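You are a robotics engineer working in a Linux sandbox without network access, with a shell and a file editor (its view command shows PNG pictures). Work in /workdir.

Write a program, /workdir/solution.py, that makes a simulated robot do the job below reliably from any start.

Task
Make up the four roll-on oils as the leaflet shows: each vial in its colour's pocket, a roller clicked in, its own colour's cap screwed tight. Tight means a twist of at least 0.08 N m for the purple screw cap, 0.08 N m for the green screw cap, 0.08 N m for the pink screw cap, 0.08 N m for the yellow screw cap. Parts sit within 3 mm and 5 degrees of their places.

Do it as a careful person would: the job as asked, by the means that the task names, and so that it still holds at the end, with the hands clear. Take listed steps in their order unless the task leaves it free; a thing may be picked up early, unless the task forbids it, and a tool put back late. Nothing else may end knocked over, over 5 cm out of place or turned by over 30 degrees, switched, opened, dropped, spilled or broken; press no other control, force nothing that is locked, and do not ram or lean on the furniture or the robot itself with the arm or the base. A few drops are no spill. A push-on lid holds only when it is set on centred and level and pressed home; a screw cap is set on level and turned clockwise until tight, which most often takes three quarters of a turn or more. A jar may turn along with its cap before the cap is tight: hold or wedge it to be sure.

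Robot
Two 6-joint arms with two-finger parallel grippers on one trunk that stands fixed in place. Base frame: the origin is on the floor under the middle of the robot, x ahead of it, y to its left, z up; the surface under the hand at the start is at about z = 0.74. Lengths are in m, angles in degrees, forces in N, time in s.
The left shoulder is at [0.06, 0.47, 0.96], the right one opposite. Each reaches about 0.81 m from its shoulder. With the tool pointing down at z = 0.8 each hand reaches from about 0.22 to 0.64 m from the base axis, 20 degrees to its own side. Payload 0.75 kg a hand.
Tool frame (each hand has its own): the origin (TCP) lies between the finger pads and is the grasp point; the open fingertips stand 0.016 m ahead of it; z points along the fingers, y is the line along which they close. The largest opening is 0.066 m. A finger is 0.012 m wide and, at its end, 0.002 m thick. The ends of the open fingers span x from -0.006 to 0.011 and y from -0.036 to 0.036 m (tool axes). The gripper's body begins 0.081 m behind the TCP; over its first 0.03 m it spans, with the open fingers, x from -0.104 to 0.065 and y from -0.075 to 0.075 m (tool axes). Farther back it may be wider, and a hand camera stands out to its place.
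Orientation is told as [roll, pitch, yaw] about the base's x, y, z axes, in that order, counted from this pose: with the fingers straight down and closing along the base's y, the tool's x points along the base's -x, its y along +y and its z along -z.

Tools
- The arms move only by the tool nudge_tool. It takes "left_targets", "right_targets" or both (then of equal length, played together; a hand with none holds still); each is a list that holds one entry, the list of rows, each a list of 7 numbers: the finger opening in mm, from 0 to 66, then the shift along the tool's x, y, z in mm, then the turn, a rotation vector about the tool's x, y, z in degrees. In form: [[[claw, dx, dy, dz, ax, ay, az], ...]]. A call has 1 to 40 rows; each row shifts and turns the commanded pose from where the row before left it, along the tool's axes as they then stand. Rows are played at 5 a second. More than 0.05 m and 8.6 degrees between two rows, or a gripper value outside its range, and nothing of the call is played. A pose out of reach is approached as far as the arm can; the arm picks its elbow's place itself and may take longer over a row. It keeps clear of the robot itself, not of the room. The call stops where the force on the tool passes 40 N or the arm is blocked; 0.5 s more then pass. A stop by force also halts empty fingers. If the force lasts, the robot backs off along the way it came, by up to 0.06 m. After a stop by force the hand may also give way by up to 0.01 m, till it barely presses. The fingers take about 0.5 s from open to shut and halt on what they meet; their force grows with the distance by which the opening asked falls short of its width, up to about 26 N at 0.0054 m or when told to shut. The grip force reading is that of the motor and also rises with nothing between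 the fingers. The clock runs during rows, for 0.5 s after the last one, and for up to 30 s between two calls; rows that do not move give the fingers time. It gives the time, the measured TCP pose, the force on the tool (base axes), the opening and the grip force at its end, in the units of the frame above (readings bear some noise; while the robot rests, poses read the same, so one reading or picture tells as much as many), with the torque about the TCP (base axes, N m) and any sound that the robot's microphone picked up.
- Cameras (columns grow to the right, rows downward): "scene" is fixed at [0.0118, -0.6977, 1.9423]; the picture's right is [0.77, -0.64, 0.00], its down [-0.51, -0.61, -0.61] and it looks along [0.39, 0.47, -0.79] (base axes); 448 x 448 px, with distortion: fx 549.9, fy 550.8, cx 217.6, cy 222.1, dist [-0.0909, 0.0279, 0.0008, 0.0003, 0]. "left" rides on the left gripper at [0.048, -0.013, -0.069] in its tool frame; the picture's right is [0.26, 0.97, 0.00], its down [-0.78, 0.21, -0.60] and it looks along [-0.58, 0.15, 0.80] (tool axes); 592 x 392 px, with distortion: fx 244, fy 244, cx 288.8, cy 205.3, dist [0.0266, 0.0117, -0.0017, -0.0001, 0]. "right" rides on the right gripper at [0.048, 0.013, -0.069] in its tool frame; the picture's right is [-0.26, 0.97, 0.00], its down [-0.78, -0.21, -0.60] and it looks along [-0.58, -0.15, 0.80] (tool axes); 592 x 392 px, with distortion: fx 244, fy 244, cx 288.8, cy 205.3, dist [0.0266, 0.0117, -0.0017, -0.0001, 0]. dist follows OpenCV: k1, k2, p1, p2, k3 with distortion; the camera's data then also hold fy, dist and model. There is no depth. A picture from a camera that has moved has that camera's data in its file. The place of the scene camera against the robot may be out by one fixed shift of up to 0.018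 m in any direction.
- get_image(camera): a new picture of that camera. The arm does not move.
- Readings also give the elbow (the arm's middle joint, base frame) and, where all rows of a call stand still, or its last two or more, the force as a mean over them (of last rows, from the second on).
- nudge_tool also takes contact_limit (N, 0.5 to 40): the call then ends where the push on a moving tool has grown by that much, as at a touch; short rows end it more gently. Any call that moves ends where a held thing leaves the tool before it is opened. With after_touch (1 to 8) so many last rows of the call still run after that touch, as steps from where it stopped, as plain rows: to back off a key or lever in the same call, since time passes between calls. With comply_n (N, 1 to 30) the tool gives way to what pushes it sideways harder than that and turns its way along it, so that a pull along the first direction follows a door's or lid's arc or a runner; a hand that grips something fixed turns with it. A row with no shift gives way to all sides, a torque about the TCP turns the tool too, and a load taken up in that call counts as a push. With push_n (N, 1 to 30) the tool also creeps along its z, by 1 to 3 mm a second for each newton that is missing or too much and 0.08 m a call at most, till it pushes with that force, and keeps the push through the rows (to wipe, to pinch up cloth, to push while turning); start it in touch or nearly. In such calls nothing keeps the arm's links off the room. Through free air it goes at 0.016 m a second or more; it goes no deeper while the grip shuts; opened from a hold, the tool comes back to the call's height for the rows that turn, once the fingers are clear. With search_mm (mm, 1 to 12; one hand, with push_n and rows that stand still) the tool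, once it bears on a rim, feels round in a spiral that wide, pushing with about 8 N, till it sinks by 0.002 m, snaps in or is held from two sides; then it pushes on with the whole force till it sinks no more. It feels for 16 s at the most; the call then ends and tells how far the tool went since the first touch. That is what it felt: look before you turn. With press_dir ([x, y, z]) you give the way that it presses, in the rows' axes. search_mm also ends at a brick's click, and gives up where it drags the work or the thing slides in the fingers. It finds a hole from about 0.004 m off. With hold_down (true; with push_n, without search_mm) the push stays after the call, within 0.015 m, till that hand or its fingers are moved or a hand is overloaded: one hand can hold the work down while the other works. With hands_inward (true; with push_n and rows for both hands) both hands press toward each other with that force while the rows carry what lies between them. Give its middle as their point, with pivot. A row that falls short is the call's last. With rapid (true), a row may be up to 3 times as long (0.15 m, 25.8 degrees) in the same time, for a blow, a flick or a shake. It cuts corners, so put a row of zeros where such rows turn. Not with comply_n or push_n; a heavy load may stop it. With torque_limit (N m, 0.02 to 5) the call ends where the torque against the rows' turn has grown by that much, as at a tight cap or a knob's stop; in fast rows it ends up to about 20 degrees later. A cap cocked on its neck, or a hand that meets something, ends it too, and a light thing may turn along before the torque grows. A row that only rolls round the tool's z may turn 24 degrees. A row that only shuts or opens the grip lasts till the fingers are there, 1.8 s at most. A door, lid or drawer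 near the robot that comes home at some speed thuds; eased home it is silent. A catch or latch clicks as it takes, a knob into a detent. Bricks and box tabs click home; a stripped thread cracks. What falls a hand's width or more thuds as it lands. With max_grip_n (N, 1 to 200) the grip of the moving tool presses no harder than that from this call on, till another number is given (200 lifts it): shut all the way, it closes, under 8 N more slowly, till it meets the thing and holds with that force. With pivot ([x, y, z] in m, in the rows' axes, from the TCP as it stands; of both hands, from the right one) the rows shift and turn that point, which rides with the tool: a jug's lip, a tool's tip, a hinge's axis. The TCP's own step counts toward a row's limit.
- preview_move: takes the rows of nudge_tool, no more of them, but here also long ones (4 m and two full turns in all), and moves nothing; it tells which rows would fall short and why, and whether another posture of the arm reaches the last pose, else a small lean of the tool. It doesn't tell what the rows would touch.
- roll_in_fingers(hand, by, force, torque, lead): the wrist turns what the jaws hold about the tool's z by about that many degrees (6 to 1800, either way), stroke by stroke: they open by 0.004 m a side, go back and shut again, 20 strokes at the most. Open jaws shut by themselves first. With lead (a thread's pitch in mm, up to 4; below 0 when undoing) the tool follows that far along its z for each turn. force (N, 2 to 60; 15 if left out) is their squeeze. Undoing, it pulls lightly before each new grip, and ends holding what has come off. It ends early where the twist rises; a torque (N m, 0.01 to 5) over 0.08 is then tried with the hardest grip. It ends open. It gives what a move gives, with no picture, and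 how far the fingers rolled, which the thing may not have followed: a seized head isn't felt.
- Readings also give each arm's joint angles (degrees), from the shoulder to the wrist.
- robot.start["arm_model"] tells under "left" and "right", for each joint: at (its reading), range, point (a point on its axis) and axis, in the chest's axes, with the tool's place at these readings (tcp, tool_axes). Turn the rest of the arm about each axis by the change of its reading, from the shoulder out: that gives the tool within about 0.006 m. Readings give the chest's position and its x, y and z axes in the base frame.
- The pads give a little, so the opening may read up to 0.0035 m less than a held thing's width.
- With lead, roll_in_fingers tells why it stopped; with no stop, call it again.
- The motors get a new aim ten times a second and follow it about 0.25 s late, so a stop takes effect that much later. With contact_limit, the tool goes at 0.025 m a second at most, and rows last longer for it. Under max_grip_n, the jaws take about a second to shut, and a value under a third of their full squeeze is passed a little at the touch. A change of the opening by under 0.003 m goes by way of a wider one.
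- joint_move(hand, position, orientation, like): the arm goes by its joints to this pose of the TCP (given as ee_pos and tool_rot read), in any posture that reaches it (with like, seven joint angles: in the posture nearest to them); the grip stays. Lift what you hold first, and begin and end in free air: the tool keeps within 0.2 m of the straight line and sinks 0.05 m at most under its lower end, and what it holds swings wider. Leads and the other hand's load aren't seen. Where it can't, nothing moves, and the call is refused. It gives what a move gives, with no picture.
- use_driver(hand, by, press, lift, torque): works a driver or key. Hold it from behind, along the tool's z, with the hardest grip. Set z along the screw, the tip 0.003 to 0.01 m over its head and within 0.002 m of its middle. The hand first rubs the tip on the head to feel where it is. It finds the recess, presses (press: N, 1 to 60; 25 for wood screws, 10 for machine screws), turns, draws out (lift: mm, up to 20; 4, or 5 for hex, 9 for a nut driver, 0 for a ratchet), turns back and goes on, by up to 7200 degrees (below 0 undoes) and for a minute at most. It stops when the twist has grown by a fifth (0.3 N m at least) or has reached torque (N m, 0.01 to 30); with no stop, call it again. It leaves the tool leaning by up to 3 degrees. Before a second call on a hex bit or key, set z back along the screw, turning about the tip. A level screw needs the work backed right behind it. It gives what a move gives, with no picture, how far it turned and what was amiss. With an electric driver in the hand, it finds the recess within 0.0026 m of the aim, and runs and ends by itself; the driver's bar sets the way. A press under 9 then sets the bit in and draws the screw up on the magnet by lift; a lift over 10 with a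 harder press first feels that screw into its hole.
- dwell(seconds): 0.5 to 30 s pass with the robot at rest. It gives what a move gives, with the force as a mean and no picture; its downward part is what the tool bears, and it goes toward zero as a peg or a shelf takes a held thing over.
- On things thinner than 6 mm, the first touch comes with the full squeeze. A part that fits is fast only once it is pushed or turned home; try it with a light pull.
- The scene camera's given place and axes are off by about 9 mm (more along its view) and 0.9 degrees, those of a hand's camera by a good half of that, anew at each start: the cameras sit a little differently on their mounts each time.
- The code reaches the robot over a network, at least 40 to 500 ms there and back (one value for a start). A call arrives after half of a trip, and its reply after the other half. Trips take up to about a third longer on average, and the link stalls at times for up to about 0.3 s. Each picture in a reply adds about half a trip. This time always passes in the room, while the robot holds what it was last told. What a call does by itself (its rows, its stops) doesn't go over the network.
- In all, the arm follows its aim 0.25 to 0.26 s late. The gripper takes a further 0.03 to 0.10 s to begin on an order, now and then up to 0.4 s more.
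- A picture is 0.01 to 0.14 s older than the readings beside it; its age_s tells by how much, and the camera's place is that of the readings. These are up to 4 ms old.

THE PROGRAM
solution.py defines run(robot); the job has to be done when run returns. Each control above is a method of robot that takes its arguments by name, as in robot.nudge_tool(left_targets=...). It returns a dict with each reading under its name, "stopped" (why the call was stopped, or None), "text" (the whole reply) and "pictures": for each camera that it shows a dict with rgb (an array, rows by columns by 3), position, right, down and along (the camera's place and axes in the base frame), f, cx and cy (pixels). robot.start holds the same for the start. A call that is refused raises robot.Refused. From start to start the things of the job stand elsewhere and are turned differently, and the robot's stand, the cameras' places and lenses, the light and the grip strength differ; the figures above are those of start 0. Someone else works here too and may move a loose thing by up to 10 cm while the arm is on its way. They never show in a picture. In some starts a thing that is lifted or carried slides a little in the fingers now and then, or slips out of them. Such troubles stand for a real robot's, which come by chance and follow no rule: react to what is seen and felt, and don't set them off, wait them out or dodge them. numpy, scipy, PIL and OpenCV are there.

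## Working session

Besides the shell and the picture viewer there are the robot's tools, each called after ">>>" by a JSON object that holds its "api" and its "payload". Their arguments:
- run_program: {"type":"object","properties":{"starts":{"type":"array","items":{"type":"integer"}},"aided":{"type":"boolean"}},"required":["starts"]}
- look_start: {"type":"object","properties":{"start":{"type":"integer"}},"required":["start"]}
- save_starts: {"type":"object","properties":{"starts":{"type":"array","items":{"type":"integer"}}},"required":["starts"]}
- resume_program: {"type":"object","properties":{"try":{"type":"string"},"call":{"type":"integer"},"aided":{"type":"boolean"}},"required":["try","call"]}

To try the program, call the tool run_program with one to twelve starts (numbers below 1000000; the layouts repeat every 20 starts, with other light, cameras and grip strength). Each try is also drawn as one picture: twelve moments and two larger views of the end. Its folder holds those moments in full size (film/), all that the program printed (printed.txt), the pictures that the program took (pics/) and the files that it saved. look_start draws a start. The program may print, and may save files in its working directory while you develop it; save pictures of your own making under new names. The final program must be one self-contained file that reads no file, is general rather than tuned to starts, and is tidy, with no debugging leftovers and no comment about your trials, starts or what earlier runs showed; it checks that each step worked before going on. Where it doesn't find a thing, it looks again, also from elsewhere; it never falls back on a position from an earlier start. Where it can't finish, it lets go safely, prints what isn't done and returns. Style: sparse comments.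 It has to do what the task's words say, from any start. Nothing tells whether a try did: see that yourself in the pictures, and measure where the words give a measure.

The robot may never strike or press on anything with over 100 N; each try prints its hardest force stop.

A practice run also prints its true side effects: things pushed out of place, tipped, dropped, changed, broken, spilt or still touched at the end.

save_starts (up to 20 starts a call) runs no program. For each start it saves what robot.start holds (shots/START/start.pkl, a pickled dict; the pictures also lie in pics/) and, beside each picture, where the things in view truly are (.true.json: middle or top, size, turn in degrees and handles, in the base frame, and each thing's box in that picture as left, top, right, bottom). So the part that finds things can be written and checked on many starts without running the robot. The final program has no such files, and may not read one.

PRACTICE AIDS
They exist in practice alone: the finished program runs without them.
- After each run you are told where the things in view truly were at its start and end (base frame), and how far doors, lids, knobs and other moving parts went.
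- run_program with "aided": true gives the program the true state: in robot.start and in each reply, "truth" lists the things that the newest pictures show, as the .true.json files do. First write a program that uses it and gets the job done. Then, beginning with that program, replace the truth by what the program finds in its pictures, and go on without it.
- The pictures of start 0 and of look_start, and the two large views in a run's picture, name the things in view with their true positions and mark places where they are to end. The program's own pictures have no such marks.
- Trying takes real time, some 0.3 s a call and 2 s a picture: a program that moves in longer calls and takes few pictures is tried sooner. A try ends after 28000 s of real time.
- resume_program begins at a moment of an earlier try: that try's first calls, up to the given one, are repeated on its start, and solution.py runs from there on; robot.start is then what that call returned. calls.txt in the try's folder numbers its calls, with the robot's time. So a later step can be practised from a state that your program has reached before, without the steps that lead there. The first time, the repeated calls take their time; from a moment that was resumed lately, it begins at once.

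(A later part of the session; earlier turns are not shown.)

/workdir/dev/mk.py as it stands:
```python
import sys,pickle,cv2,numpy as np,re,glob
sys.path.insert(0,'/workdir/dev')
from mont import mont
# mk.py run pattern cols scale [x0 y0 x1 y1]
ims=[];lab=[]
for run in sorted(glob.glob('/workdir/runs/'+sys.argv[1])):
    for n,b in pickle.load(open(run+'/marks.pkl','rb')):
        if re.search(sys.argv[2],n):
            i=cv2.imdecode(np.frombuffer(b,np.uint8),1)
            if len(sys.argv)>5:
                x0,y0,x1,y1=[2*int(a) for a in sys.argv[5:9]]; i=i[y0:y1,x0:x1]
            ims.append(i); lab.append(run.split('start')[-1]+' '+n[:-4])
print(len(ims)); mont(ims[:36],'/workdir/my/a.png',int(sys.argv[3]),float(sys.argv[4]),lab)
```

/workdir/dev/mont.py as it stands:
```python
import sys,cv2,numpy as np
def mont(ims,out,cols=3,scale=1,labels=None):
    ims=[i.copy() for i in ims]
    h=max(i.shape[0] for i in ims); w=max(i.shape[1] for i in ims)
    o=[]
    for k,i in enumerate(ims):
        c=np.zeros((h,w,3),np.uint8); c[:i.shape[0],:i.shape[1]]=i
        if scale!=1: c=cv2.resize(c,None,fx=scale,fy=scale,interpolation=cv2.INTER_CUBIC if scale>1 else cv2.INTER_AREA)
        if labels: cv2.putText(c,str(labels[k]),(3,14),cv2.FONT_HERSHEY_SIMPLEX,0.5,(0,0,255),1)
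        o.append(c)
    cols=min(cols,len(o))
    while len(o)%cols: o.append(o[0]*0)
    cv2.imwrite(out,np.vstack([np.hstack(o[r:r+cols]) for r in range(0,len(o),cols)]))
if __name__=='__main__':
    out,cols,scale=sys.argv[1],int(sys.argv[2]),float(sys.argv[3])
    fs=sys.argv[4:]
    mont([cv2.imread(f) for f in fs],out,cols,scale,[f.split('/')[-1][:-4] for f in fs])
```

```bash
cd /workdir && grep -v -e 'calibrate' -e '^\.' -e haul -e 'round ' runs/028_start4/notes.txt | cut -c1-150 | sed -n '10,130p'
```

```text
   43   block False 167 195 [-0.99 -1.42  0.69 -0.19 -0.59 -0.01]
   43   block True 166 194 [ 5.58  4.37  0.69 -0.22 -0.55  4.43]
   43   block True 170 195 [11.72  1.43  0.75 -0.19 -0.63  2.51]
   58   block False 252 256 [-6.78  5.6   0.19 -0.28  0.05  0.77]
   58 block at [ 0.32 -0.08] -148.9 spare 0.0433
   59 checkpoint ('block', 59)
   62   block False 300 312 [-12.53   5.84   1.42  -0.95   1.51   4.03]
   65   vial yellow 152 164 [540.43 209.19 747.12] 10.52
   67   vial yellow 123 138 [541.37 211.9  747.55] 8.984
   69   vial yellow 128 130 [539.36 211.03 748.25] 9.292
   75 grip 0.0231 33.0 lemon oi[535, 205, 784]/-82/0
   77   held 90 110 [ 0.38  0.23 -0.92  0.42  0.14  0.15] 0.0231 lemon oi[535, 205, 802]/-82/0
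   79   held 93 115 [-0.32  0.17 -0.07 -1.29 -0.43 -1.44] 0.0231 lemon oi[228, -93, 865]/-146/1
   79   block False 285 291 [-2.48  1.69  1.54 -0.1  -0.23 -0.81]
   79 over 0.06 [-17.34  23.91   0.98  -0.18  -0.52   2.6 ] lemon oi[228, -93, 865]/-146/1
   81   held 86 110 [-0.07  0.11  0.07 -0.05 -0.07  0.03] 0.0231 lemon oi[245, -116, 824]/-149/0
   81   block False 205 213 [-1.04 -0.24 -0.03  0.16  0.02  0.05]
   81 over 0.02 [ 0.53  1.72  0.05  0.08  0.   -0.14] lemon oi[245, -116, 824]/-149/0
   83   held 90 113 [-0.08 -0.04 -0.01  0.01 -0.13 -0.09] 0.0231 lemon oi[245, -117, 809]/-149/0
   83   block False 199 210 [ 0.24  0.1   0.17 -0.02 -0.   -0.02]
   83 over 0.005 [ 0.76  1.06  0.08  0.2   0.05 -0.1 ] lemon oi[245, -117, 809]/-149/0
   87 in [ 0.97 -0.75  1.97 -0.39 -0.01 -0.04] [ 0.7 -2.9 -0.8] lemon oi[245, -119, 790]/-149/0
   88   held 59 74 [ 0.12  0.8  -0.04  0.12  0.25  1.7 ] 0.0231 lemon oi[245, -119, 790]/-149/0
   92   block False 242 251 [ 0.47  0.02 -0.17 -0.15  0.04 -0.11]
   92 seated yellow 81 94 [ 1.55 -1.31 -1.54  0.41 -0.15  0.32]
   95   vial green 97 100 [523.65 298.82 747.21] 9.788
   97   vial green 129 134 [528.22 300.6  747.73] 9.397
   99   vial green 127 131 [527.   299.68 748.38] 9.096
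  102 grip 0.023 32.6 mint oil[523, 294, 784]/-82/0
  104   held 94 108 [ 0.82  0.26 -0.49  0.51  0.46  0.3 ] 0.023 mint oil[524, 294, 803]/-82/0
  106   held 94 113 [-0.15  0.28 -0.08 -1.29 -0.21 -1.67] 0.023 mint oil[315, -27, 863]/-147/1
  106   block False 199 214 [ 1.97 -2.73  1.09 -0.05  0.11 -0.1 ]
  106 over 0.06 [-21.22  32.17  -1.4    0.29  -0.46   2.15] mint oil[315, -27, 863]/-147/1
  108   held 87 106 [-0.22 -0.1  -0.04  0.57 -0.4   0.45] 0.023 mint oil[335, -60, 825]/-149/1
  108   block False 169 172 [-0.8  -0.15 -0.    0.05  0.03  0.01]
  108 over 0.02 [ 0.04  0.45  0.62 -0.66  0.21 -0.37] mint oil[335, -60, 825]/-149/1
  110   held 72 107 [-0.02 -0.41  0.18  0.68  0.11  0.66] 0.023 mint oil[336, -61, 811]/-149/0
  110   block False 180 180 [-0.13 -0.21 -0.25  0.09 -0.01  0.02]
  110 over 0.005 [ 0.59 -0.45  1.01 -0.08  0.2  -1.15] mint oil[336, -61, 811]/-149/0
  115 in [ 2.22 -2.76 13.23 -0.83 -0.68  0.01] [-3.8  7.9  4.6] mint oil[338, -63, 802]/-148/2
  116   held 65 87 [ 2.21  0.31 -1.36 -0.43  4.19 -0.05] 0.023 mint oil[338, -63, 802]/-148/2
  116 TROUBLE put_vial ('green',) the green vial has not gone into its pocket mint oil[338, -63, 802]/-148/2
  130   vial green 96 101 [522.94 296.71 747.25] 8.666
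  132   vial green 130 137 [527.47 298.19 747.65] 8.223
  134   vial green 125 130 [526.   297.54 748.27] 8.158
  140 grip 0.023 32.9 mint oil[520, 293, 784]/-83/0
  142   held 100 112 [ 0.21  0.27 -0.66  0.6   0.39  0.03] 0.023 mint oil[520, 293, 802]/-83/0
  144   held 94 107 [-0.21  0.26 -0.13 -1.05 -0.34 -0.92] 0.023 mint oil[316, -30, 862]/-147/1
  144   block False 194 207 [ 0.73 -0.53  1.28 -0.12  0.04 -0.14]
  144 over 0.06 [-20.52  29.73  -2.3    0.3   -0.72   1.39] mint oil[316, -30, 862]/-147/1
  146   held 83 104 [-0.18 -0.06 -0.2   0.2  -0.45 -0.03] 0.023 mint oil[337, -60, 824]/-149/1
  146   block False 162 166 [-0.73 -0.16 -0.16 -0.03  0.05 -0.04]
  146 over 0.02 [ 1.05  0.13  0.32 -0.58 -0.19 -0.15] mint oil[337, -60, 824]/-149/1
  148   held 86 111 [-0.1  -0.18  0.36  0.46  0.12  0.74] 0.023 mint oil[336, -61, 809]/-149/0
  148   block False 176 177 [-0.68 -0.14 -0.25  0.12  0.03  0.07]
  148 over 0.005 [ 0.34 -1.3  -1.   -0.08  0.18 -1.08] mint oil[336, -61, 809]/-149/0
  151 in [ 1.34 -1.05  1.55 -0.14 -0.13 -0.02] [ 1.3 -2.8 -1. ] mint oil[337, -62, 790]/-148/0
  152   held 62 77 [-0.02  1.24 -0.18 -1.23 -0.12  0.36] 0.023 mint oil[337, -62, 790]/-148/0
  156   block False 169 172 [ 0.99  0.28  0.03  0.03 -0.07  0.01]
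  156 seated green 71 79 [ 2.04 -2.02 -1.67  0.01 -0.06  0.13]
  159   vial purple 164 170 [620.02 220.45 747.31] 9.673
  161   vial purple 132 133 [619.67 221.66 747.67] 9.445
  163   vial purple 127 131 [619.16 221.33 748.1 ] 9.21
  169 grip 0.0228 32.6 lavender[614, 216, 784]/-82/0
  171   held 88 103 [ 0.4  -0.11 -1.54  0.01  0.16 -0.2 ] 0.0228 lavender[614, 215, 802]/-82/0
  173   held 91 107 [-0.24  0.13  0.41  0.11  0.01  0.34] 0.0228 lavender[366, 1, 864]/-148/0
  173   block False 129 134 [ 0.21 -1.94  1.61  0.08 -0.03 -0.11]
  173 over 0.06 [-16.05  32.64  -1.11  -0.03  -0.09  -0.55] lavender[366, 1, 864]/-148/0
  175   held 86 102 [-0.21  0.05  0.09 -0.23 -0.27 -0.6 ] 0.0228 lavender[383, -33, 825]/-147/0
  175   block False 83 84 [-0.9   0.4  -0.35 -0.1   0.11 -0.15]
  175 over 0.02 [ 2.05 -0.6   0.46 -0.32 -0.14  0.8 ] lavender[383, -33, 825]/-147/0
  177   held 80 103 [-0.09  0.1   0.2  -0.17  0.04  0.08] 0.0228 lavender[380, -32, 809]/-148/0
  177   block False 99 100 [-0.2  -0.06 -0.11 -0.04 -0.01 -0.02]
  177 over 0.005 [-1.25 -0.28 -0.98  0.31 -0.   -0.28] lavender[380, -32, 809]/-148/0
  181 in [ 0.71 -1.12  0.49 -0.33 -0.02  0.05] [ 2.8 -3.7 -0.2] lavender[382, -33, 789]/-148/0
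  182   held 63 84 [-0.09  0.7  -1.21 -1.12 -1.07 -0.19] 0.0228 lavender[382, -33, 789]/-148/0
  186   block False 106 106 [ 0.62 -0.21  0.11  0.02  0.02  0.07]
  186 seated purple 85 96 [ 1.94 -1.54 -1.43  0.19 -0.41  0.27]
  189   vial pink 112 113 [606.78 311.43 746.83] 9.164
  191   vial pink 114 116 [607.07 310.85 747.82] 9.131
  193   vial pink 122 131 [606.44 310.14 747.91] 8.945
  196 grip 0.0227 32.9 rose oil[602, 304, 784]/-82/0
  198   held 88 108 [ 0.6  -0.59 -1.18  0.32 -0.01  0.54] 0.0227 rose oil[601, 302, 804]/-82/0
  200   held 73 104 [-0.29  0.17  0.51 -0.74  0.06 -1.36] 0.0227 rose oil[270, -62, 865]/-147/0
  200   block False 147 157 [-0.06  1.23  1.35 -0.22 -0.15 -0.02]
  200 over 0.06 [-19.85  26.8    0.43   0.24   0.01   1.8 ] rose oil[270, -62, 865]/-147/0
  202   held 76 110 [-0.31 -0.09  0.89  0.56  0.29  1.02] 0.0227 rose oil[291, -89, 825]/-149/0
  202   block False 111 114 [-0.7  -0.36 -0.12  0.15  0.17 -0.02]
  202 over 0.02 [ 2.02 -0.98  0.05  0.08  0.12 -1.34] rose oil[291, -89, 825]/-149/0
  204   held 77 113 [ 4.94 -0.06 -3.34 -0.47  5.03 -1.01] 0.0227 rose oil[289, -88, 809]/-147/0
  204   block False 110 111 [-0.1  -0.06 -0.03  0.03 -0.05  0.01]
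  204 over 0.005 [-0.85  1.32 -0.18  4.15  3.01  1.05] rose oil[289, -88, 809]/-147/0
  207 in [ 1.57 -3.55 14.53 -1.25 -0.58 -0.07] [-1.5  3.6  5.5] rose oil[293, -95, 803]/-149/7
  208   held 73 96 [-4.87 -0.01  2.49 -0.25 -5.59 -0.36] 0.0227 rose oil[293, -95, 803]/-149/7
  208 TROUBLE put_vial ('pink',) the pink vial has not gone into its pocket rose oil[293, -95, 803]/-149/7
  220   vial pink 113 113 [606.05 309.51 747.15] 9.393
  222   vial pink 124 126 [607.06 309.25 747.83] 9.251
  224   vial pink 128 138 [606.23 309.2  748.23] 8.688
  226 grip 0.023 33.0 rose oil[601, 303, 784]/-82/0
  228   held 87 110 [ 0.1  -0.22 -0.96  0.1  -0.04  0.07] 0.023 rose oil[600, 303, 803]/-82/0
  230   held 68 104 [-0.21  0.23  0.31 -0.71 -0.01 -1.1 ] 0.023 rose oil[273, -59, 864]/-147/0
  230   block False 147 157 [ 0.78 -0.81  1.26 -0.26 -0.13 -0.06]
  230 over 0.06 [-17.69  29.26  -0.     0.24  -0.22   1.5 ] rose oil[273, -59, 864]/-147/0
  232   held 71 108 [-0.22 -0.19  0.32  0.53 -0.05  0.72] 0.023 rose oil[289, -88, 824]/-149/0
  232   block False 117 119 [-0.55 -0.24 -0.03  0.2   0.12 -0.  ]
  232 over 0.02 [-0.82  1.   -0.35 -0.3   0.12 -1.1 ] rose oil[289, -88, 824]/-149/0
  234   held 78 111 [ 5.23 -1.32 -3.2   1.58  5.66  0.38] 0.023 rose oil[291, -89, 808]/-148/0
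  234   block False 110 111 [-0.11  0.05  0.22  0.05  0.04  0.  ]
  234 over 0.005 [ 0.05  0.77 -0.78  4.08  4.07 -1.28] rose oil[291, -89, 808]/-148/0
  236 in [ 2.49 -4.44 15.21 -1.46 -0.56  0.04] [0.1 2.9 4.7] rose oil[294, -96, 803]/-147/7
  237   held 63 82 [-4.91  0.92  2.84 -1.6  -5.2  -1.15] 0.023 rose oil[294, -96, 803]/-147/7
  237 TROUBLE put_vial ('pink',) the pink vial has not gone into its pocket rose oil[294, -96, 803]/-147/7
  249   vial pink 113 113 [609.62 308.1  746.95] 9.329
  251   vial pink 116 117 [609.41 307.59 747.94] 9.205
  253   vial pink 118 134 [608.38 307.3  748.36] 9.776
  256 grip 0.0231 32.9 rose oil[601, 303, 784]/-82/0
  258   held 92 111 [ 0.66  0.44 -1.26  0.65 -0.2   1.03] 0.0231 rose oil[601, 303, 802]/-81/1
  260   held 66 110 [-0.23  0.45  0.56 -0.52  0.21 -0.4 ] 0.0231 rose oil[269, -59, 862]/-147/0
  260   block False 144 156 [ 1.05 -1.31  1.61 -0.28 -0.02  0.  ]
  260 over 0.06 [-20.93  29.75  -1.84   0.84   0.01   0.47] rose oil[269, -59, 862]/-147/0
  262   held 80 111 [-0.44 -0.09  2.17  0.24  1.08 -0.19] 0.0231 rose oil[291, -90, 825]/-147/0
```

```bash
cd /workdir && python3 dev/mk.py '028_start4' 'm0(092|156|186).*seated|m0(202|204|077).*held' 3 1.0 200 20 400 320 && grep -v -e 'calibrate' -e '^\.' -e haul -e 'round ' runs/028_start13/notes.txt | cut -c1-170 | awk '$1>150' | head -120
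```

```text
6
  154 in [ 1.72 -0.26  0.47 -0.21 -0.04  0.14] [ 0.1 -0.4 -1.8] rose oil[307, -99, 788]/-150/1
  155   held 53 79 [-0.53  1.27  0.47 -2.1  -0.4  -1.7 ] 0.0231 rose oil[307, -99, 788]/-150/1
  159   block False 124 127 [-0.04  0.33 -0.06 -0.02 -0.01 -0.  ]
  159 seated pink 86 94 [ 3.26 -1.46 -0.83 -0.35 -1.89  0.86]
  160 checkpoint ('vials', 160)
  163   block False 115 146 [ 6.27 -3.99 -0.49 -0.2   0.24 -1.14]
  163   block True 38 120 [  2.89 -10.87   0.59  -0.09  -0.11   1.55]
  163   block True 131 140 [ 4.93  3.28 -0.47  0.1   0.21 -1.59]
  172 touch [ 0.81 -0.45 -0.92  0.04  0.   -0.1 ] [1.5 0.8 0.1]
  174 held [ 5.16  0.28 15.93] 0.7613
  175 grip 0.0138 24.6 roller b[605, -323, 765]/-97/0
  177   held 27 34 [ -6.09  -1.25   5.69  -0.25 -19.81  -0.58] 0.0138 roller b[604, -323, 783]/-97/0
  179   held 28 31 [ -5.76  -1.03   6.02   0.64 -10.16  -0.46] 0.0138 roller b[377, -71, 871]/-61/0
  179   block False 70 70 [-0.8  -0.05 -0.53  0.33 -0.18 -0.12]
  179   neck 58 70 [ 0.19  0.58  0.1  -0.02  0.09 -0.4 ]
  179 over 0.045 [-22.07 -26.98  -0.9   -0.46   0.47  -0.27] roller b[377, -71, 871]/-61/0
  181   held 27 31 [ -5.79  -1.02   6.01   0.7  -10.96  -0.38] 0.0138 lavender[399, -44, 788]/-150/0 roller b[399, -43, 846]/-61/0
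  181   block False 55 55 [ 0.39 -0.01 -0.12  0.28  0.16  0.08]
  181   neck 85 99 [ 0.07  0.76  0.04 -0.    0.11  0.11]
  181 over 0.02 [ 0.23  0.85 -0.06 -0.31 -0.03  0.1 ] lavender[399, -44, 788]/-150/0 roller b[399, -43, 846]/-61/0
  183   held 27 31 [ -5.78  -1.01   6.04   0.83 -10.41  -0.43] 0.0138 lavender[399, -44, 788]/-150/0 roller b[399, -43, 839]/-61/0
  183   block False 54 55 [ 0.2  -0.24  0.05  0.14  0.06  0.07]
  183   neck 85 96 [ 0.11  0.71  0.11 -0.07  0.02  0.16]
  183 over 0.013 [ 0.2   0.79 -0.72 -0.3  -0.05  0.23] lavender[399, -44, 788]/-150/0 roller b[399, -43, 839]/-61/0
  184 in [ 0.05 -0.48  1.82  0.05 -0.14  0.11] [-0.7 -0.8 -0.5] lavender[399, -44, 788]/-150/1 roller b[399, -44, 828]/-61/1
  185 press 8 [ 0.04 -0.68  1.52  0.06 -0.14  0.01] [0.3  0.64 2.43] lavender[399, -44, 788]/-149/0 roller b[399, -44, 828]/-61/1
  186 sound snap lavender[399, -44, 788]/-149/0 roller b[399, -44, 826]/-61/0
  186 press 14 [-0.37 -0.97  0.32  0.06 -0.14  0.02] [ 0.52  1.28 12.53] lavender[399, -44, 788]/-149/0 roller b[399, -44, 826]/-61/0
  189 roller in lavender[399, -44, 788]/-149/0 roller b[399, -44, 827]/-61/0
  199 touch [ 0.98 -0.49 -0.71  0.11 -0.41 -0.1 ] [0.9 0.9 1. ]
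  201 held [ 4.27  0.3  16.1 ] 0.7612
  202 grip 0.0141 25.1 roller b[600, -373, 765]/-97/1
  204   held 28 36 [ -5.24  -1.26   5.15   1.16 -20.76  -0.61] 0.0141 roller b[599, -373, 784]/-97/1
  206   held 31 36 [-4.97 -1.14  6.66  0.46 -2.82 -0.16] 0.0141 roller b[332, -100, 872]/-53/1
  206   block False 80 82 [-0.13  0.18 -0.25 -0.27  0.45  0.02]
  206   neck 60 74 [0.07 0.81 0.05 0.01 0.06 0.52]
  206 over 0.045 [-22.12 -28.29   0.92   0.36  -0.43   0.26] roller b[332, -100, 872]/-53/1
  208   held 32 45 [ 0.62 -2.35  2.9   0.95 29.4   0.41] 0.0141 mint oil[353, -72, 788]/-149/0 roller b[353, -71, 846]/-54/1
  208   block False 73 73 [-0.22 -0.27  0.3  -0.01 -0.14 -0.05]
  208   neck 80 101 [ 0.    0.42 -0.04 -0.01 -0.01  0.86]
  208 over 0.02 [ 0.3   1.13 -0.03 -0.06  0.14 -0.38] mint oil[353, -72, 788]/-149/0 roller b[353, -71, 846]/-54/1
  210   held 30 36 [-5.01 -1.12  6.38  0.6  -5.63 -0.19] 0.0141 mint oil[353, -72, 788]/-149/0 roller b[353, -72, 840]/-53/1
  210   block False 71 71 [-0.12  0.29  0.02  0.11 -0.12 -0.01]
  210   neck 68 84 [-0.02  0.47  0.04  0.05  0.06 -0.74]
  210 over 0.013 [ 0.49  0.12  0.75 -0.16  0.23  0.09] mint oil[353, -72, 788]/-149/0 roller b[353, -72, 840]/-53/1
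  211 in [ 0.24  0.47  1.76  0.22  0.02 -0.01] [0.  0.8 1.5] mint oil[353, -71, 788]/-150/1 roller b[353, -71, 828]/-53/1
  212 sound snap mint oil[353, -71, 788]/-149/0 roller b[353, -71, 827]/-53/1
  212 press 8 [ 0.04 -0.02  1.07  0.08  0.01 -0.02] [-0.74 -1.39  3.34] mint oil[353, -71, 788]/-149/0 roller b[353, -71, 827]/-53/1
  215 roller in mint oil[353, -72, 788]/-149/0 roller b[353, -72, 827]/-53/0
  228 touch [ 0.83 -0.3  -0.77  0.14 -0.23 -0.15] [-2.6 -1.  -0.6]
  230 held [ 3.84  0.39 16.13] 0.7619
  231 grip 0.0126 24.8 roller b[594, -422, 765]/-96/1
  233   held 20 26 [ -4.25  -1.04   5.3   -0.67 -22.22  -0.76] 0.0126 roller b[595, -421, 785]/-96/1
  235   held 25 28 [-4.76 -0.99  8.14  1.04 -5.6  -0.09] 0.0126 roller b[286, -129, 871]/-45/1
  235   block False 92 97 [ 0.02  0.23  0.02  0.07 -0.1   0.  ]
  235   neck 61 75 [ 0.43  0.78  0.16  0.01  0.14 -0.35]
  235 over 0.045 [-20.51 -29.35   1.32   0.21   0.21   0.04] roller b[286, -129, 871]/-45/1
  237   held 29 31 [-3.96 -0.83  7.57  0.45  1.45 -0.04] 0.0126 rose oil[307, -99, 788]/-150/0 roller b[308, -97, 845]/-45/1
  237   block False 91 92 [-0.09 -0.43  0.13  0.11 -0.02  0.01]
  237   neck 72 93 [ 0.33  0.57  0.14 -0.05  0.18 -0.72]
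  237 over 0.02 [ 0.87  2.1   0.35 -0.09 -0.11  0.28] rose oil[307, -99, 788]/-150/0 roller b[308, -97, 845]/-45/1
  239   held 24 27 [ -4.29  -0.94   6.23   0.57 -13.88  -0.26] 0.0126 rose oil[307, -99, 788]/-150/0 roller b[306, -98, 838]/-45/1
  239   block False 94 94 [ 0.09  0.13 -0.   -0.02 -0.02  0.02]
  239   neck 71 86 [ 0.37  0.59  0.13 -0.03  0.12 -0.77]
  239 over 0.013 [-0.59  1.03  0.72  0.2   0.26 -0.39] rose oil[307, -99, 788]/-150/0 roller b[306, -98, 838]/-45/1
  241 sound snap rose oil[307, -99, 788]/-150/0 roller b[307, -99, 827]/-45/1
  241 in [ 0.12 -0.17  2.05 -0.07 -0.04  0.03] [-0.8  0.6  1.6] rose oil[307, -99, 788]/-150/0 roller b[307, -99, 827]/-45/1
  244 roller in rose oil[307, -99, 788]/-150/0 roller b[307, -99, 827]/-45/0
  255 touch [ 0.56  0.33 -1.22 -0.01 -0.36  0.07] [ 1.9  0.6 -0.3]
  257 held [ 4.39 -0.19 16.09] 0.7609
  258 grip 0.0146 24.6 roller b[587, -471, 765]/-97/1
  260   held 31 46 [-6.8  -1.28  9.27  0.73 -2.82 -0.13] 0.0146 roller b[587, -471, 786]/-97/1
  262   held 35 39 [-4.57 -0.81  5.69  0.87  2.66 -0.27] 0.0146 roller b[240, -158, 871]/-37/1
  262   block False 94 94 [-0.03  0.59 -0.57 -0.16  0.01  0.01]
  262   neck 65 70 [-0.1   0.49  0.07  0.13 -0.03 -0.22]
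  262 over 0.045 [-19.84 -31.64  -0.08  -0.2    0.05   0.03] roller b[240, -158, 871]/-37/1
  264   held 28 37 [ -5.11  -1.11   4.66  -0.03 -12.54  -0.32] 0.0146 lemon oi[260, -127, 788]/-149/0 roller b[259, -125, 846]/-37/1
  264   block False 97 97 [ 0.19 -0.21  0.33 -0.31 -0.    0.03]
  264   neck 70 90 [-0.25  0.26  0.01  0.29  0.05 -0.57]
  264 over 0.02 [-0.42  1.82 -0.53  0.63  0.13 -0.06] lemon oi[260, -127, 788]/-149/0 roller b[259, -125, 846]/-37/1
  266   held 36 40 [-4.89 -0.97  6.13  1.    1.27 -0.23] 0.0146 lemon oi[260, -127, 788]/-149/0 roller b[259, -126, 839]/-37/1
  266   block False 101 101 [-0.05 -0.03  0.21 -0.13 -0.15 -0.03]
  266   neck 72 86 [-0.22  0.21 -0.05  0.3   0.08 -0.41]
  266 over 0.013 [-0.59  0.85 -0.74 -0.01  0.23 -0.27] lemon oi[260, -127, 788]/-149/0 roller b[259, -126, 839]/-37/1
  268 in [-0.27  0.03  2.2   0.01  0.01 -0.22] [ 0.   0.2 -1.3] lemon oi[260, -127, 788]/-149/1 roller b[260, -126, 828]/-37/1
  269 press 8 [-0.68 -0.87  1.4  -0.07  0.07 -0.12] [1.02 0.96 1.58] lemon oi[259, -127, 788]/-149/0 roller b[259, -127, 828]/-37/1
  270 sound snap lemon oi[259, -127, 788]/-149/1 roller b[259, -128, 827]/-37/1
  270 press 14 [-1.19 -1.57  0.3  -0.15  0.13 -0.21] [0.86 1.9  5.99] lemon oi[259, -127, 788]/-149/1 roller b[259, -128, 827]/-37/1
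  273 roller in lemon oi[260, -127, 788]/-150/0 roller b[260, -127, 827]/-37/0
  273 checkpoint ('rollers', 273)
  287 grip 0.0217 25.1 purple s[514, -413, 763]/-97/0
  289   held 41 43 [-0.34  0.04 -0.06 -0.3  -0.27  0.24] 0.0217 purple s[514, -413, 783]/-97/0
  291   held 34 46 [ 1.62  1.21 -1.61 -3.01  1.45  0.4 ] 0.0217 purple s[377, -71, 884]/-53/0
  291   block False 71 88 [-4.46 -3.57 -0.28  0.18  0.09 -0.04]
  291   block True 70 95 [-11.79  -7.13   0.15  -0.19   0.14  -0.52]
  291   block True 23 109 [-3.71 -8.85 -0.54  0.25  0.06 21.21]
  291   block True 14 84 [10.26  0.13 -1.06 -0.29  0.02 -4.29]
  291   block True 72 86 [ 8.17  3.8  -0.16  0.03  0.08  1.65]
  291   block True 20 106 [14.01  3.53 -0.44  0.02 -0.01  9.14]
  291   neck 17 36 [-0.2   0.13  0.01 -0.05  0.03 -0.36]
  291 over 0.045 [-22.3  -27.08   0.22  -0.16   0.05   0.13] purple s[377, -71, 884]/-53/0
  293   held 42 43 [-0.3   0.05 -0.22 -0.23 -0.32  0.46] 0.0217 lavender[399, -44, 788]/-149/0 roller b[399, -44, 827]/-61/0 purple s[399, -43, 867]/-53/0
  293   block False 74 74 [-0.07  0.18 -0.34  0.32 -0.05 -0.03]
  293   neck 60 78 [ 0.18  0.67  0.09 -0.09  0.26 -0.17]
  293 over 0.028 [-0.48  0.32  1.11 -0.17  0.05 -0.26] lavender[399, -44, 788]/-149/0 roller b[399, -44, 827]/-61/0 purple s[399, -43, 867]/-53/0
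  295   held 41 43 [-0.34  0.02  0.05 -0.36  0.44  0.41] 0.0217 lavender[399, -44, 788]/-149/0 roller b[399, -44, 827]/-61/0 purple s[400, -43, 854]/-53/0
  295   block False 68 68 [ 0.13  0.21 -0.27  0.24 -0.21 -0.1 ]
  295   neck 59 75 [ 0.26  0.82  0.15 -0.06  0.3   0.08]
  295 over 0.017 [-0.21  0.7  -1.21 -0.2   0.08 -0.25] lavender[399, -44, 788]/-149/0 roller b[399, -44, 827]/-61/0 purple s[400, -43, 854]/-53/0
  299 on [-0.5  -0.7  -4.11 -0.04 -0.01  0.04] [0.9 0.4 3. ] lavender[399, -44, 788]/-149/0 roller b[399, -44, 827]/-61/0 purple s[399, -44, 834]/-53/0
  304   block False 64 71 [-0.35  0.62  1.71 -0.45  0.95  0.21]
  304   cap on 83 87 [-0.39  0.45 67.52  0.31 -0.4 ] lavender[399, -44, 788]/-149/0 roller b[399, -44, 827]/-61/0 purple s[399, -44, 834]/-53/0
  320 stroke 280 [ 0.    0.   -0.   -0.02  0.01  0.03  0.06  0.01  0.03  0.03  0.04  0.02 -0.02  0.02  0.03  0.06] 0.0217 lavender[400, -44, 790]/-149/0 roller b[400, -44
  325   block False 66 75 [ 0.12  0.33  0.19 -0.05  0.1   0.03]
  325   cap on 77 86 [-0.82  0.17 65.18  0.49 -0.27] lavender[399, -44, 788]/-149/0 roller b[399, -44, 827]/-61/0 purple s[399, -44, 832]/29/0
  345 stroke 280 [0.   0.   0.04 0.05 0.   0.05 0.03 0.06 0.03 0.01 0.04 0.03 0.01 0.04 0.07 0.01] 0.0216 lavender[400, -44, 790]/-151/1 roller b[400, -43, 829]/-62/1 pur
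  350   block False 74 80 [-0.07 -0.31  0.18  0.04  0.07  0.04]
  350   cap on 81 86 [-1.07 -0.39 62.89  0.3  -0.11] lavender[399, -44, 788]/-150/0 roller b[399, -44, 827]/-62/0 purple s[399, -44, 829]/109/0
  372 stroke 160 [ 0.    0.    0.03  0.02  0.03 -0.    0.05  0.03  0.03  0.07  0.05  0.02  0.02  0.03  0.06  0.1   0.12  0.15  0.17] 0.0217 lavender[399, -44, 791]/-152/0
  376   block False 61 62 [ 1.08 -0.84 -1.22  0.34 -0.44 -0.12]
```

View /workdir/my/a.png

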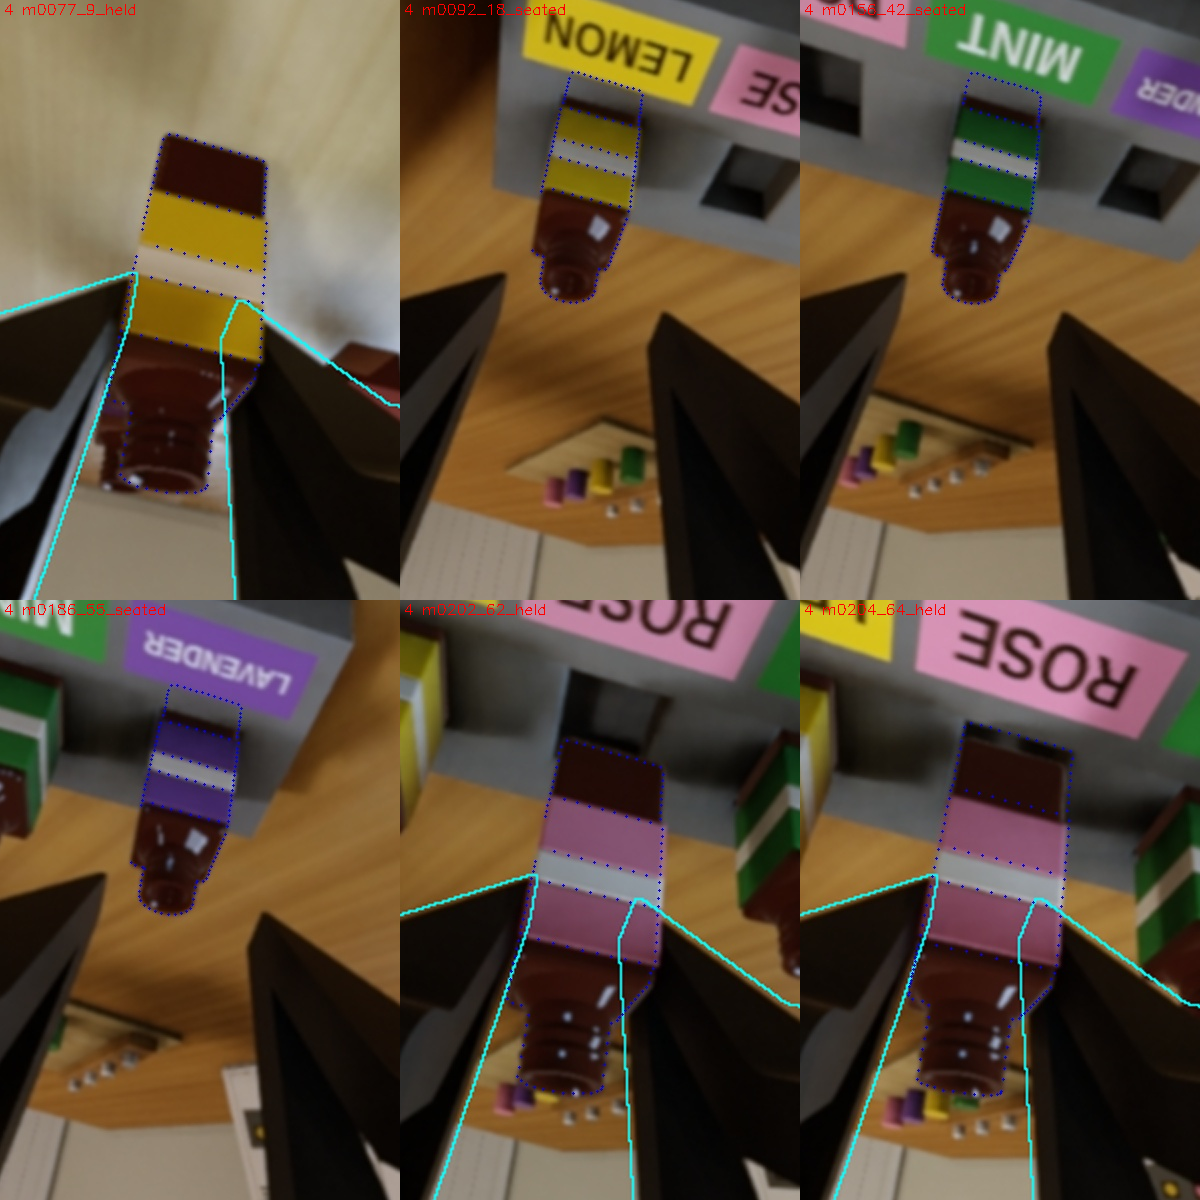

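```bash
cd /workdir && wc -l dev/p*.py dev/tail.py && cat dev/p1_math.py dev/p2_shapes.py
```

```text
   89 dev/p1_math.py
  150 dev/p2_shapes.py
  233 dev/p3_view.py
  232 dev/p4_arm.py
  555 dev/p5_job.py
   58 dev/tail.py
 1317 total
"""Makes up four roll-on oils: vials into their pockets, rollers clicked in, caps screwed tight."""
import functools
import itertools

import cv2
import numpy as np
from scipy.spatial.transform import Rotation

MM = 1e-3
DEG = np.pi / 180
X, Y, Z = np.eye(3)
DOWN = np.diag([-1.0, 1.0, -1.0])
COLOURS = ("purple", "green", "pink", "yellow")


class Trouble(Exception):
    pass


# ---------------------------------------------------------------- poses

def skew(w):
    return np.array([[0, -w[2], w[1]], [w[2], 0, -w[0]], [-w[1], w[0], 0]])


def rot(w):
    angle = np.linalg.norm(w)
    if angle < 1e-12:
        return np.eye(3)
    k = skew(w) / angle
    return np.eye(3) + np.sin(angle) * k + (1 - np.cos(angle)) * k @ k


def rotvec(R):
    return Rotation.from_matrix(R).as_rotvec()


def unit(v):
    return v / np.maximum(np.linalg.norm(v, axis=-1, keepdims=True), 1e-12)


def pose(p=(0, 0, 0), R=np.eye(3)):
    T = np.eye(4)
    T[:3, :3], T[:3, 3] = R, p
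    return T


def inv(T):
    return pose(-T[:3, :3].T @ T[:3, 3], T[:3, :3].T)


def apply(T, points):
    return np.asarray(points) @ T[:3, :3].T + T[:3, 3]


def shifted(T, d):
    return pose(T[:3, 3] + d, T[:3, :3])


def stepped(T, step):
    return pose(T[:3, 3] + step[:3], rot(step[3:]) @ T[:3, :3])


def gap(A, B):
    """The step that takes pose A to pose B."""
    return np.r_[B[:3, 3] - A[:3, 3], rotvec(B[:3, :3] @ A[:3, :3].T)]


def heading(v):
    return np.arctan2(v[1], v[0])


def wrap(angle, period=2 * np.pi):
    return (angle + period / 2) % period - period / 2


def upright(p, yaw=0.0):
    return pose(p, rot(Z * yaw))


def lean_of(T):
    return np.arccos(np.clip(T[2, 2], -1, 1))


def hand_pose(p, yaw, tilt=0.0):
    """Fingers down, then tipped forward by tilt towards the heading yaw."""
    return pose(p, rot(Z * yaw) @ rot(-Y * tilt) @ DOWN)


# ---------------------------------------------------------------- shapes

TABLE, BOARD, BAR, BLOCK_TOP = 0.740, 0.748, 0.762, 0.768
POCKETS = {c: np.array([54 * (i - 1.5), 8, 0]) * MM for i, c in enumerate(COLOURS)}
LABEL = np.array([0, -30, 0.5]) * MM
POCKET_DEPTH = 16 * MM
VIAL_HEIGHT, CAP_SEAT, CAP_TIGHT, PITCH = np.array([72, 64, 61.3, 3]) * MM

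ANY, DARKER, BRIGHTER = np.zeros(3), -unit(np.ones(3)), unit(np.ones(3))
WHITER = unit(np.array([0.0, 0.4, 1.0]))
TINGES = dict(zip(COLOURS, unit(np.array([[0.4, -0.8, 0.7], [-0.7, 0.8, -0.1], [0.9, -0.4, -0.2], [0.6, 0.3, -0.8]]))))


def edges(points, along, inward, contrast):
    """Rows of: point, direction of the edge, direction to its inner side, that side's colour step."""
    return np.hstack(np.broadcast_arrays(points, unit(along), inward, contrast))


def line(a, b, count, inward, contrast=ANY, trim=0.08):
    a, b = np.asarray(a, float), np.asarray(b, float)
    return edges(a + np.linspace(trim, 1 - trim, count)[:, None] * (b - a), b - a, inward, contrast)


def frame(centre, half_x, half_y, counts, contrast):
    rows = []
    for side in (-1, 1):
        for across, along, count in ((Y * half_y, X * half_x, counts[0]), (X * half_x, Y * half_y, counts[1])):
            middle = centre + side * across
            rows.append(line(middle - along, middle + along, count, -side * unit(across), contrast))
    return np.vstack(rows)


def ring(radius, z, half=0.0):
    """A circle, or with half a square of that half width with corners of that radius (mm)."""
    a = (np.arange(32) + 0.5) * np.pi / 16
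    out = np.stack([np.cos(a), np.sin(a)], 1)
    xy = radius * out + (half - radius if half else 0) * np.sign(out)
    return np.c_[xy, np.full(len(a), z)] * MM


def solid(*rings):
    return np.vstack([ring(*r) for r in rings])


def outline(solids, eye, contrasts, spacing):
    """The outline of a union of convex solids as seen from eye."""
    look = unit(solids[0].mean(0) - eye)
    right = unit(np.cross(look, [0.31, 0.77, 0.56]))
    axes = np.stack([right, np.cross(look, right), look], 1)

    def flat(points):
        c = (points - eye) @ axes
        return 1000 * c[:, :2] / c[:, 2:]

    hulls = [s[cv2.convexHull(flat(s).astype(np.float32), returnPoints=False)[:, 0]] for s in solids]
    rows = []
    for hull, contrast in zip(hulls, contrasts):
        steps = np.roll(hull, -1, 0) - hull
        lengths = np.linalg.norm(steps, axis=1)
        ends = np.cumsum(lengths)
        at = np.arange(spacing / 2, ends[-1], spacing)
        i = np.searchsorted(ends, at)
        points = hull[i] + steps[i] * (1 - (ends[i] - at) / lengths[i])[:, None]
        keep, seen = np.ones(len(points), bool), flat(points)
        for other in hulls:
            if other is not hull:
                corners = flat(other)
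                sides = unit(np.roll(corners, -1, 0) - corners)
                d = seen[:, None] - corners
                keep &= (sides[:, 0] * d[..., 1] - sides[:, 1] * d[..., 0]).min(1) < -1
        rows.append(edges(points, steps[i], hull.mean(0) - points, contrast)[keep])
    return np.vstack(rows)


class Block:
    """Origin in the middle of the top, x towards the yellow pocket, the labels at -y."""
    size = 22 * MM
    solids = [np.array([[x, y, z] for x in (-112, 112) for y in (-36, 36) for z in (-28, 0)]) * MM]
    model = np.vstack(
        [frame(np.zeros(3), 112 * MM, 36 * MM, (30, 10), ANY)]
        + [frame(p - Z * 1.2 * MM, 12.5 * MM, 12.5 * MM, (7, 7), DARKER) for p in POCKETS.values()]
        + [frame(p + LABEL, 24.5 * MM, 9 * MM, (10, 5), TINGES[c]) for c, p in POCKETS.items()])

    def edges(self, eye):
        return self.model


class Vial:
    """Origin in the middle of the foot, the faces square to x and y."""
    size = 6 * MM
    solids = [solid((2, 0, 12), (2, 54, 12)), solid((0.3, 17.7, 12.15), (0.3, 51.6, 12.15)),
              solid((11.5, 54), (7.6, 58.4)), solid((7.6, 58.4), (7.6, 72))]

    def faces(self, eye):
        return [out for out in (X, Y, -X, -Y) if unit(eye - out * 12 * MM - Z * 35 * MM) @ out > 0.2]

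    def edges(self, eye):
        rows = [outline(self.solids, eye, (DARKER, ANY, DARKER, DARKER), 2 * MM)]
        for out in self.faces(eye):
            half = np.cross(Z, out) * 11 * MM
            for z, up, contrast in ((17.7, 1, BRIGHTER), (31.7, 1, WHITER), (39.1, -1, WHITER), (51.6, -1, BRIGHTER)):
                middle = (out * 12.15 + Z * z) * MM
                rows.append(line(middle - half, middle + half, 8, Z * up, contrast))
        return np.vstack(rows)

    def paint(self, eye):
        return np.array([out * 12.15 + np.cross(Z, out) * a + Z * z for out in self.faces(eye)
                         for a in (-7, -2, 2, 7) for z in (25, 28, 43, 47)]).reshape(-1, 3) * MM


class Cap:
    """Origin in the middle of the rim."""
    size = 7 * MM
    solids = [solid((11.4, 0), (11.4, 28.8), (10.35, 29.8))]

    def edges(self, eye):
        return outline(self.solids, eye, (ANY,), 1.5 * MM)

    def paint(self, eye):
        return solid((7, 8), (7, 22))


class Roller:
    """Origin in the middle of the flange's underside."""
    size = 4 * MM
    solids = [solid((7.6, 0), (7.6, 1.3)), solid((7, 1.3), (7, 10), (5.3, 11.7), (3.2, 13), (1.2, 13.9))]

    def edges(self, eye):
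        return outline(self.solids, eye, (WHITER, WHITER), 1 * MM)


BLOCK, VIAL, CAP, ROLLER = Block(), Vial(), Cap(), Roller()


def finger_edges(opening):
    """Straight edges of both fingers in the tool frame: the tip, the inner and the outer flank."""
    rows = []
    for side in (-1, 1):
        near, far, root, back = finger_corners(opening, side)[:4]
        rows += [line(near, far, 8, Y * side, trim=0.2), line(far, root, 24, Y * side, trim=0.04),
                 line(near, back, 18, -X, trim=0.1)]
    return np.vstack(rows)


def finger_corners(opening, side):
    corners = np.array([[8.79, 0.27, 15.3], [-1.2, -0.11, 14.23], [-20.92, 5.49, -40], [14.5, 15.3, -15],
                        [17, 6, -40]]) * MM
    return (corners + Y * opening / 2) * [1, side, 1]
```

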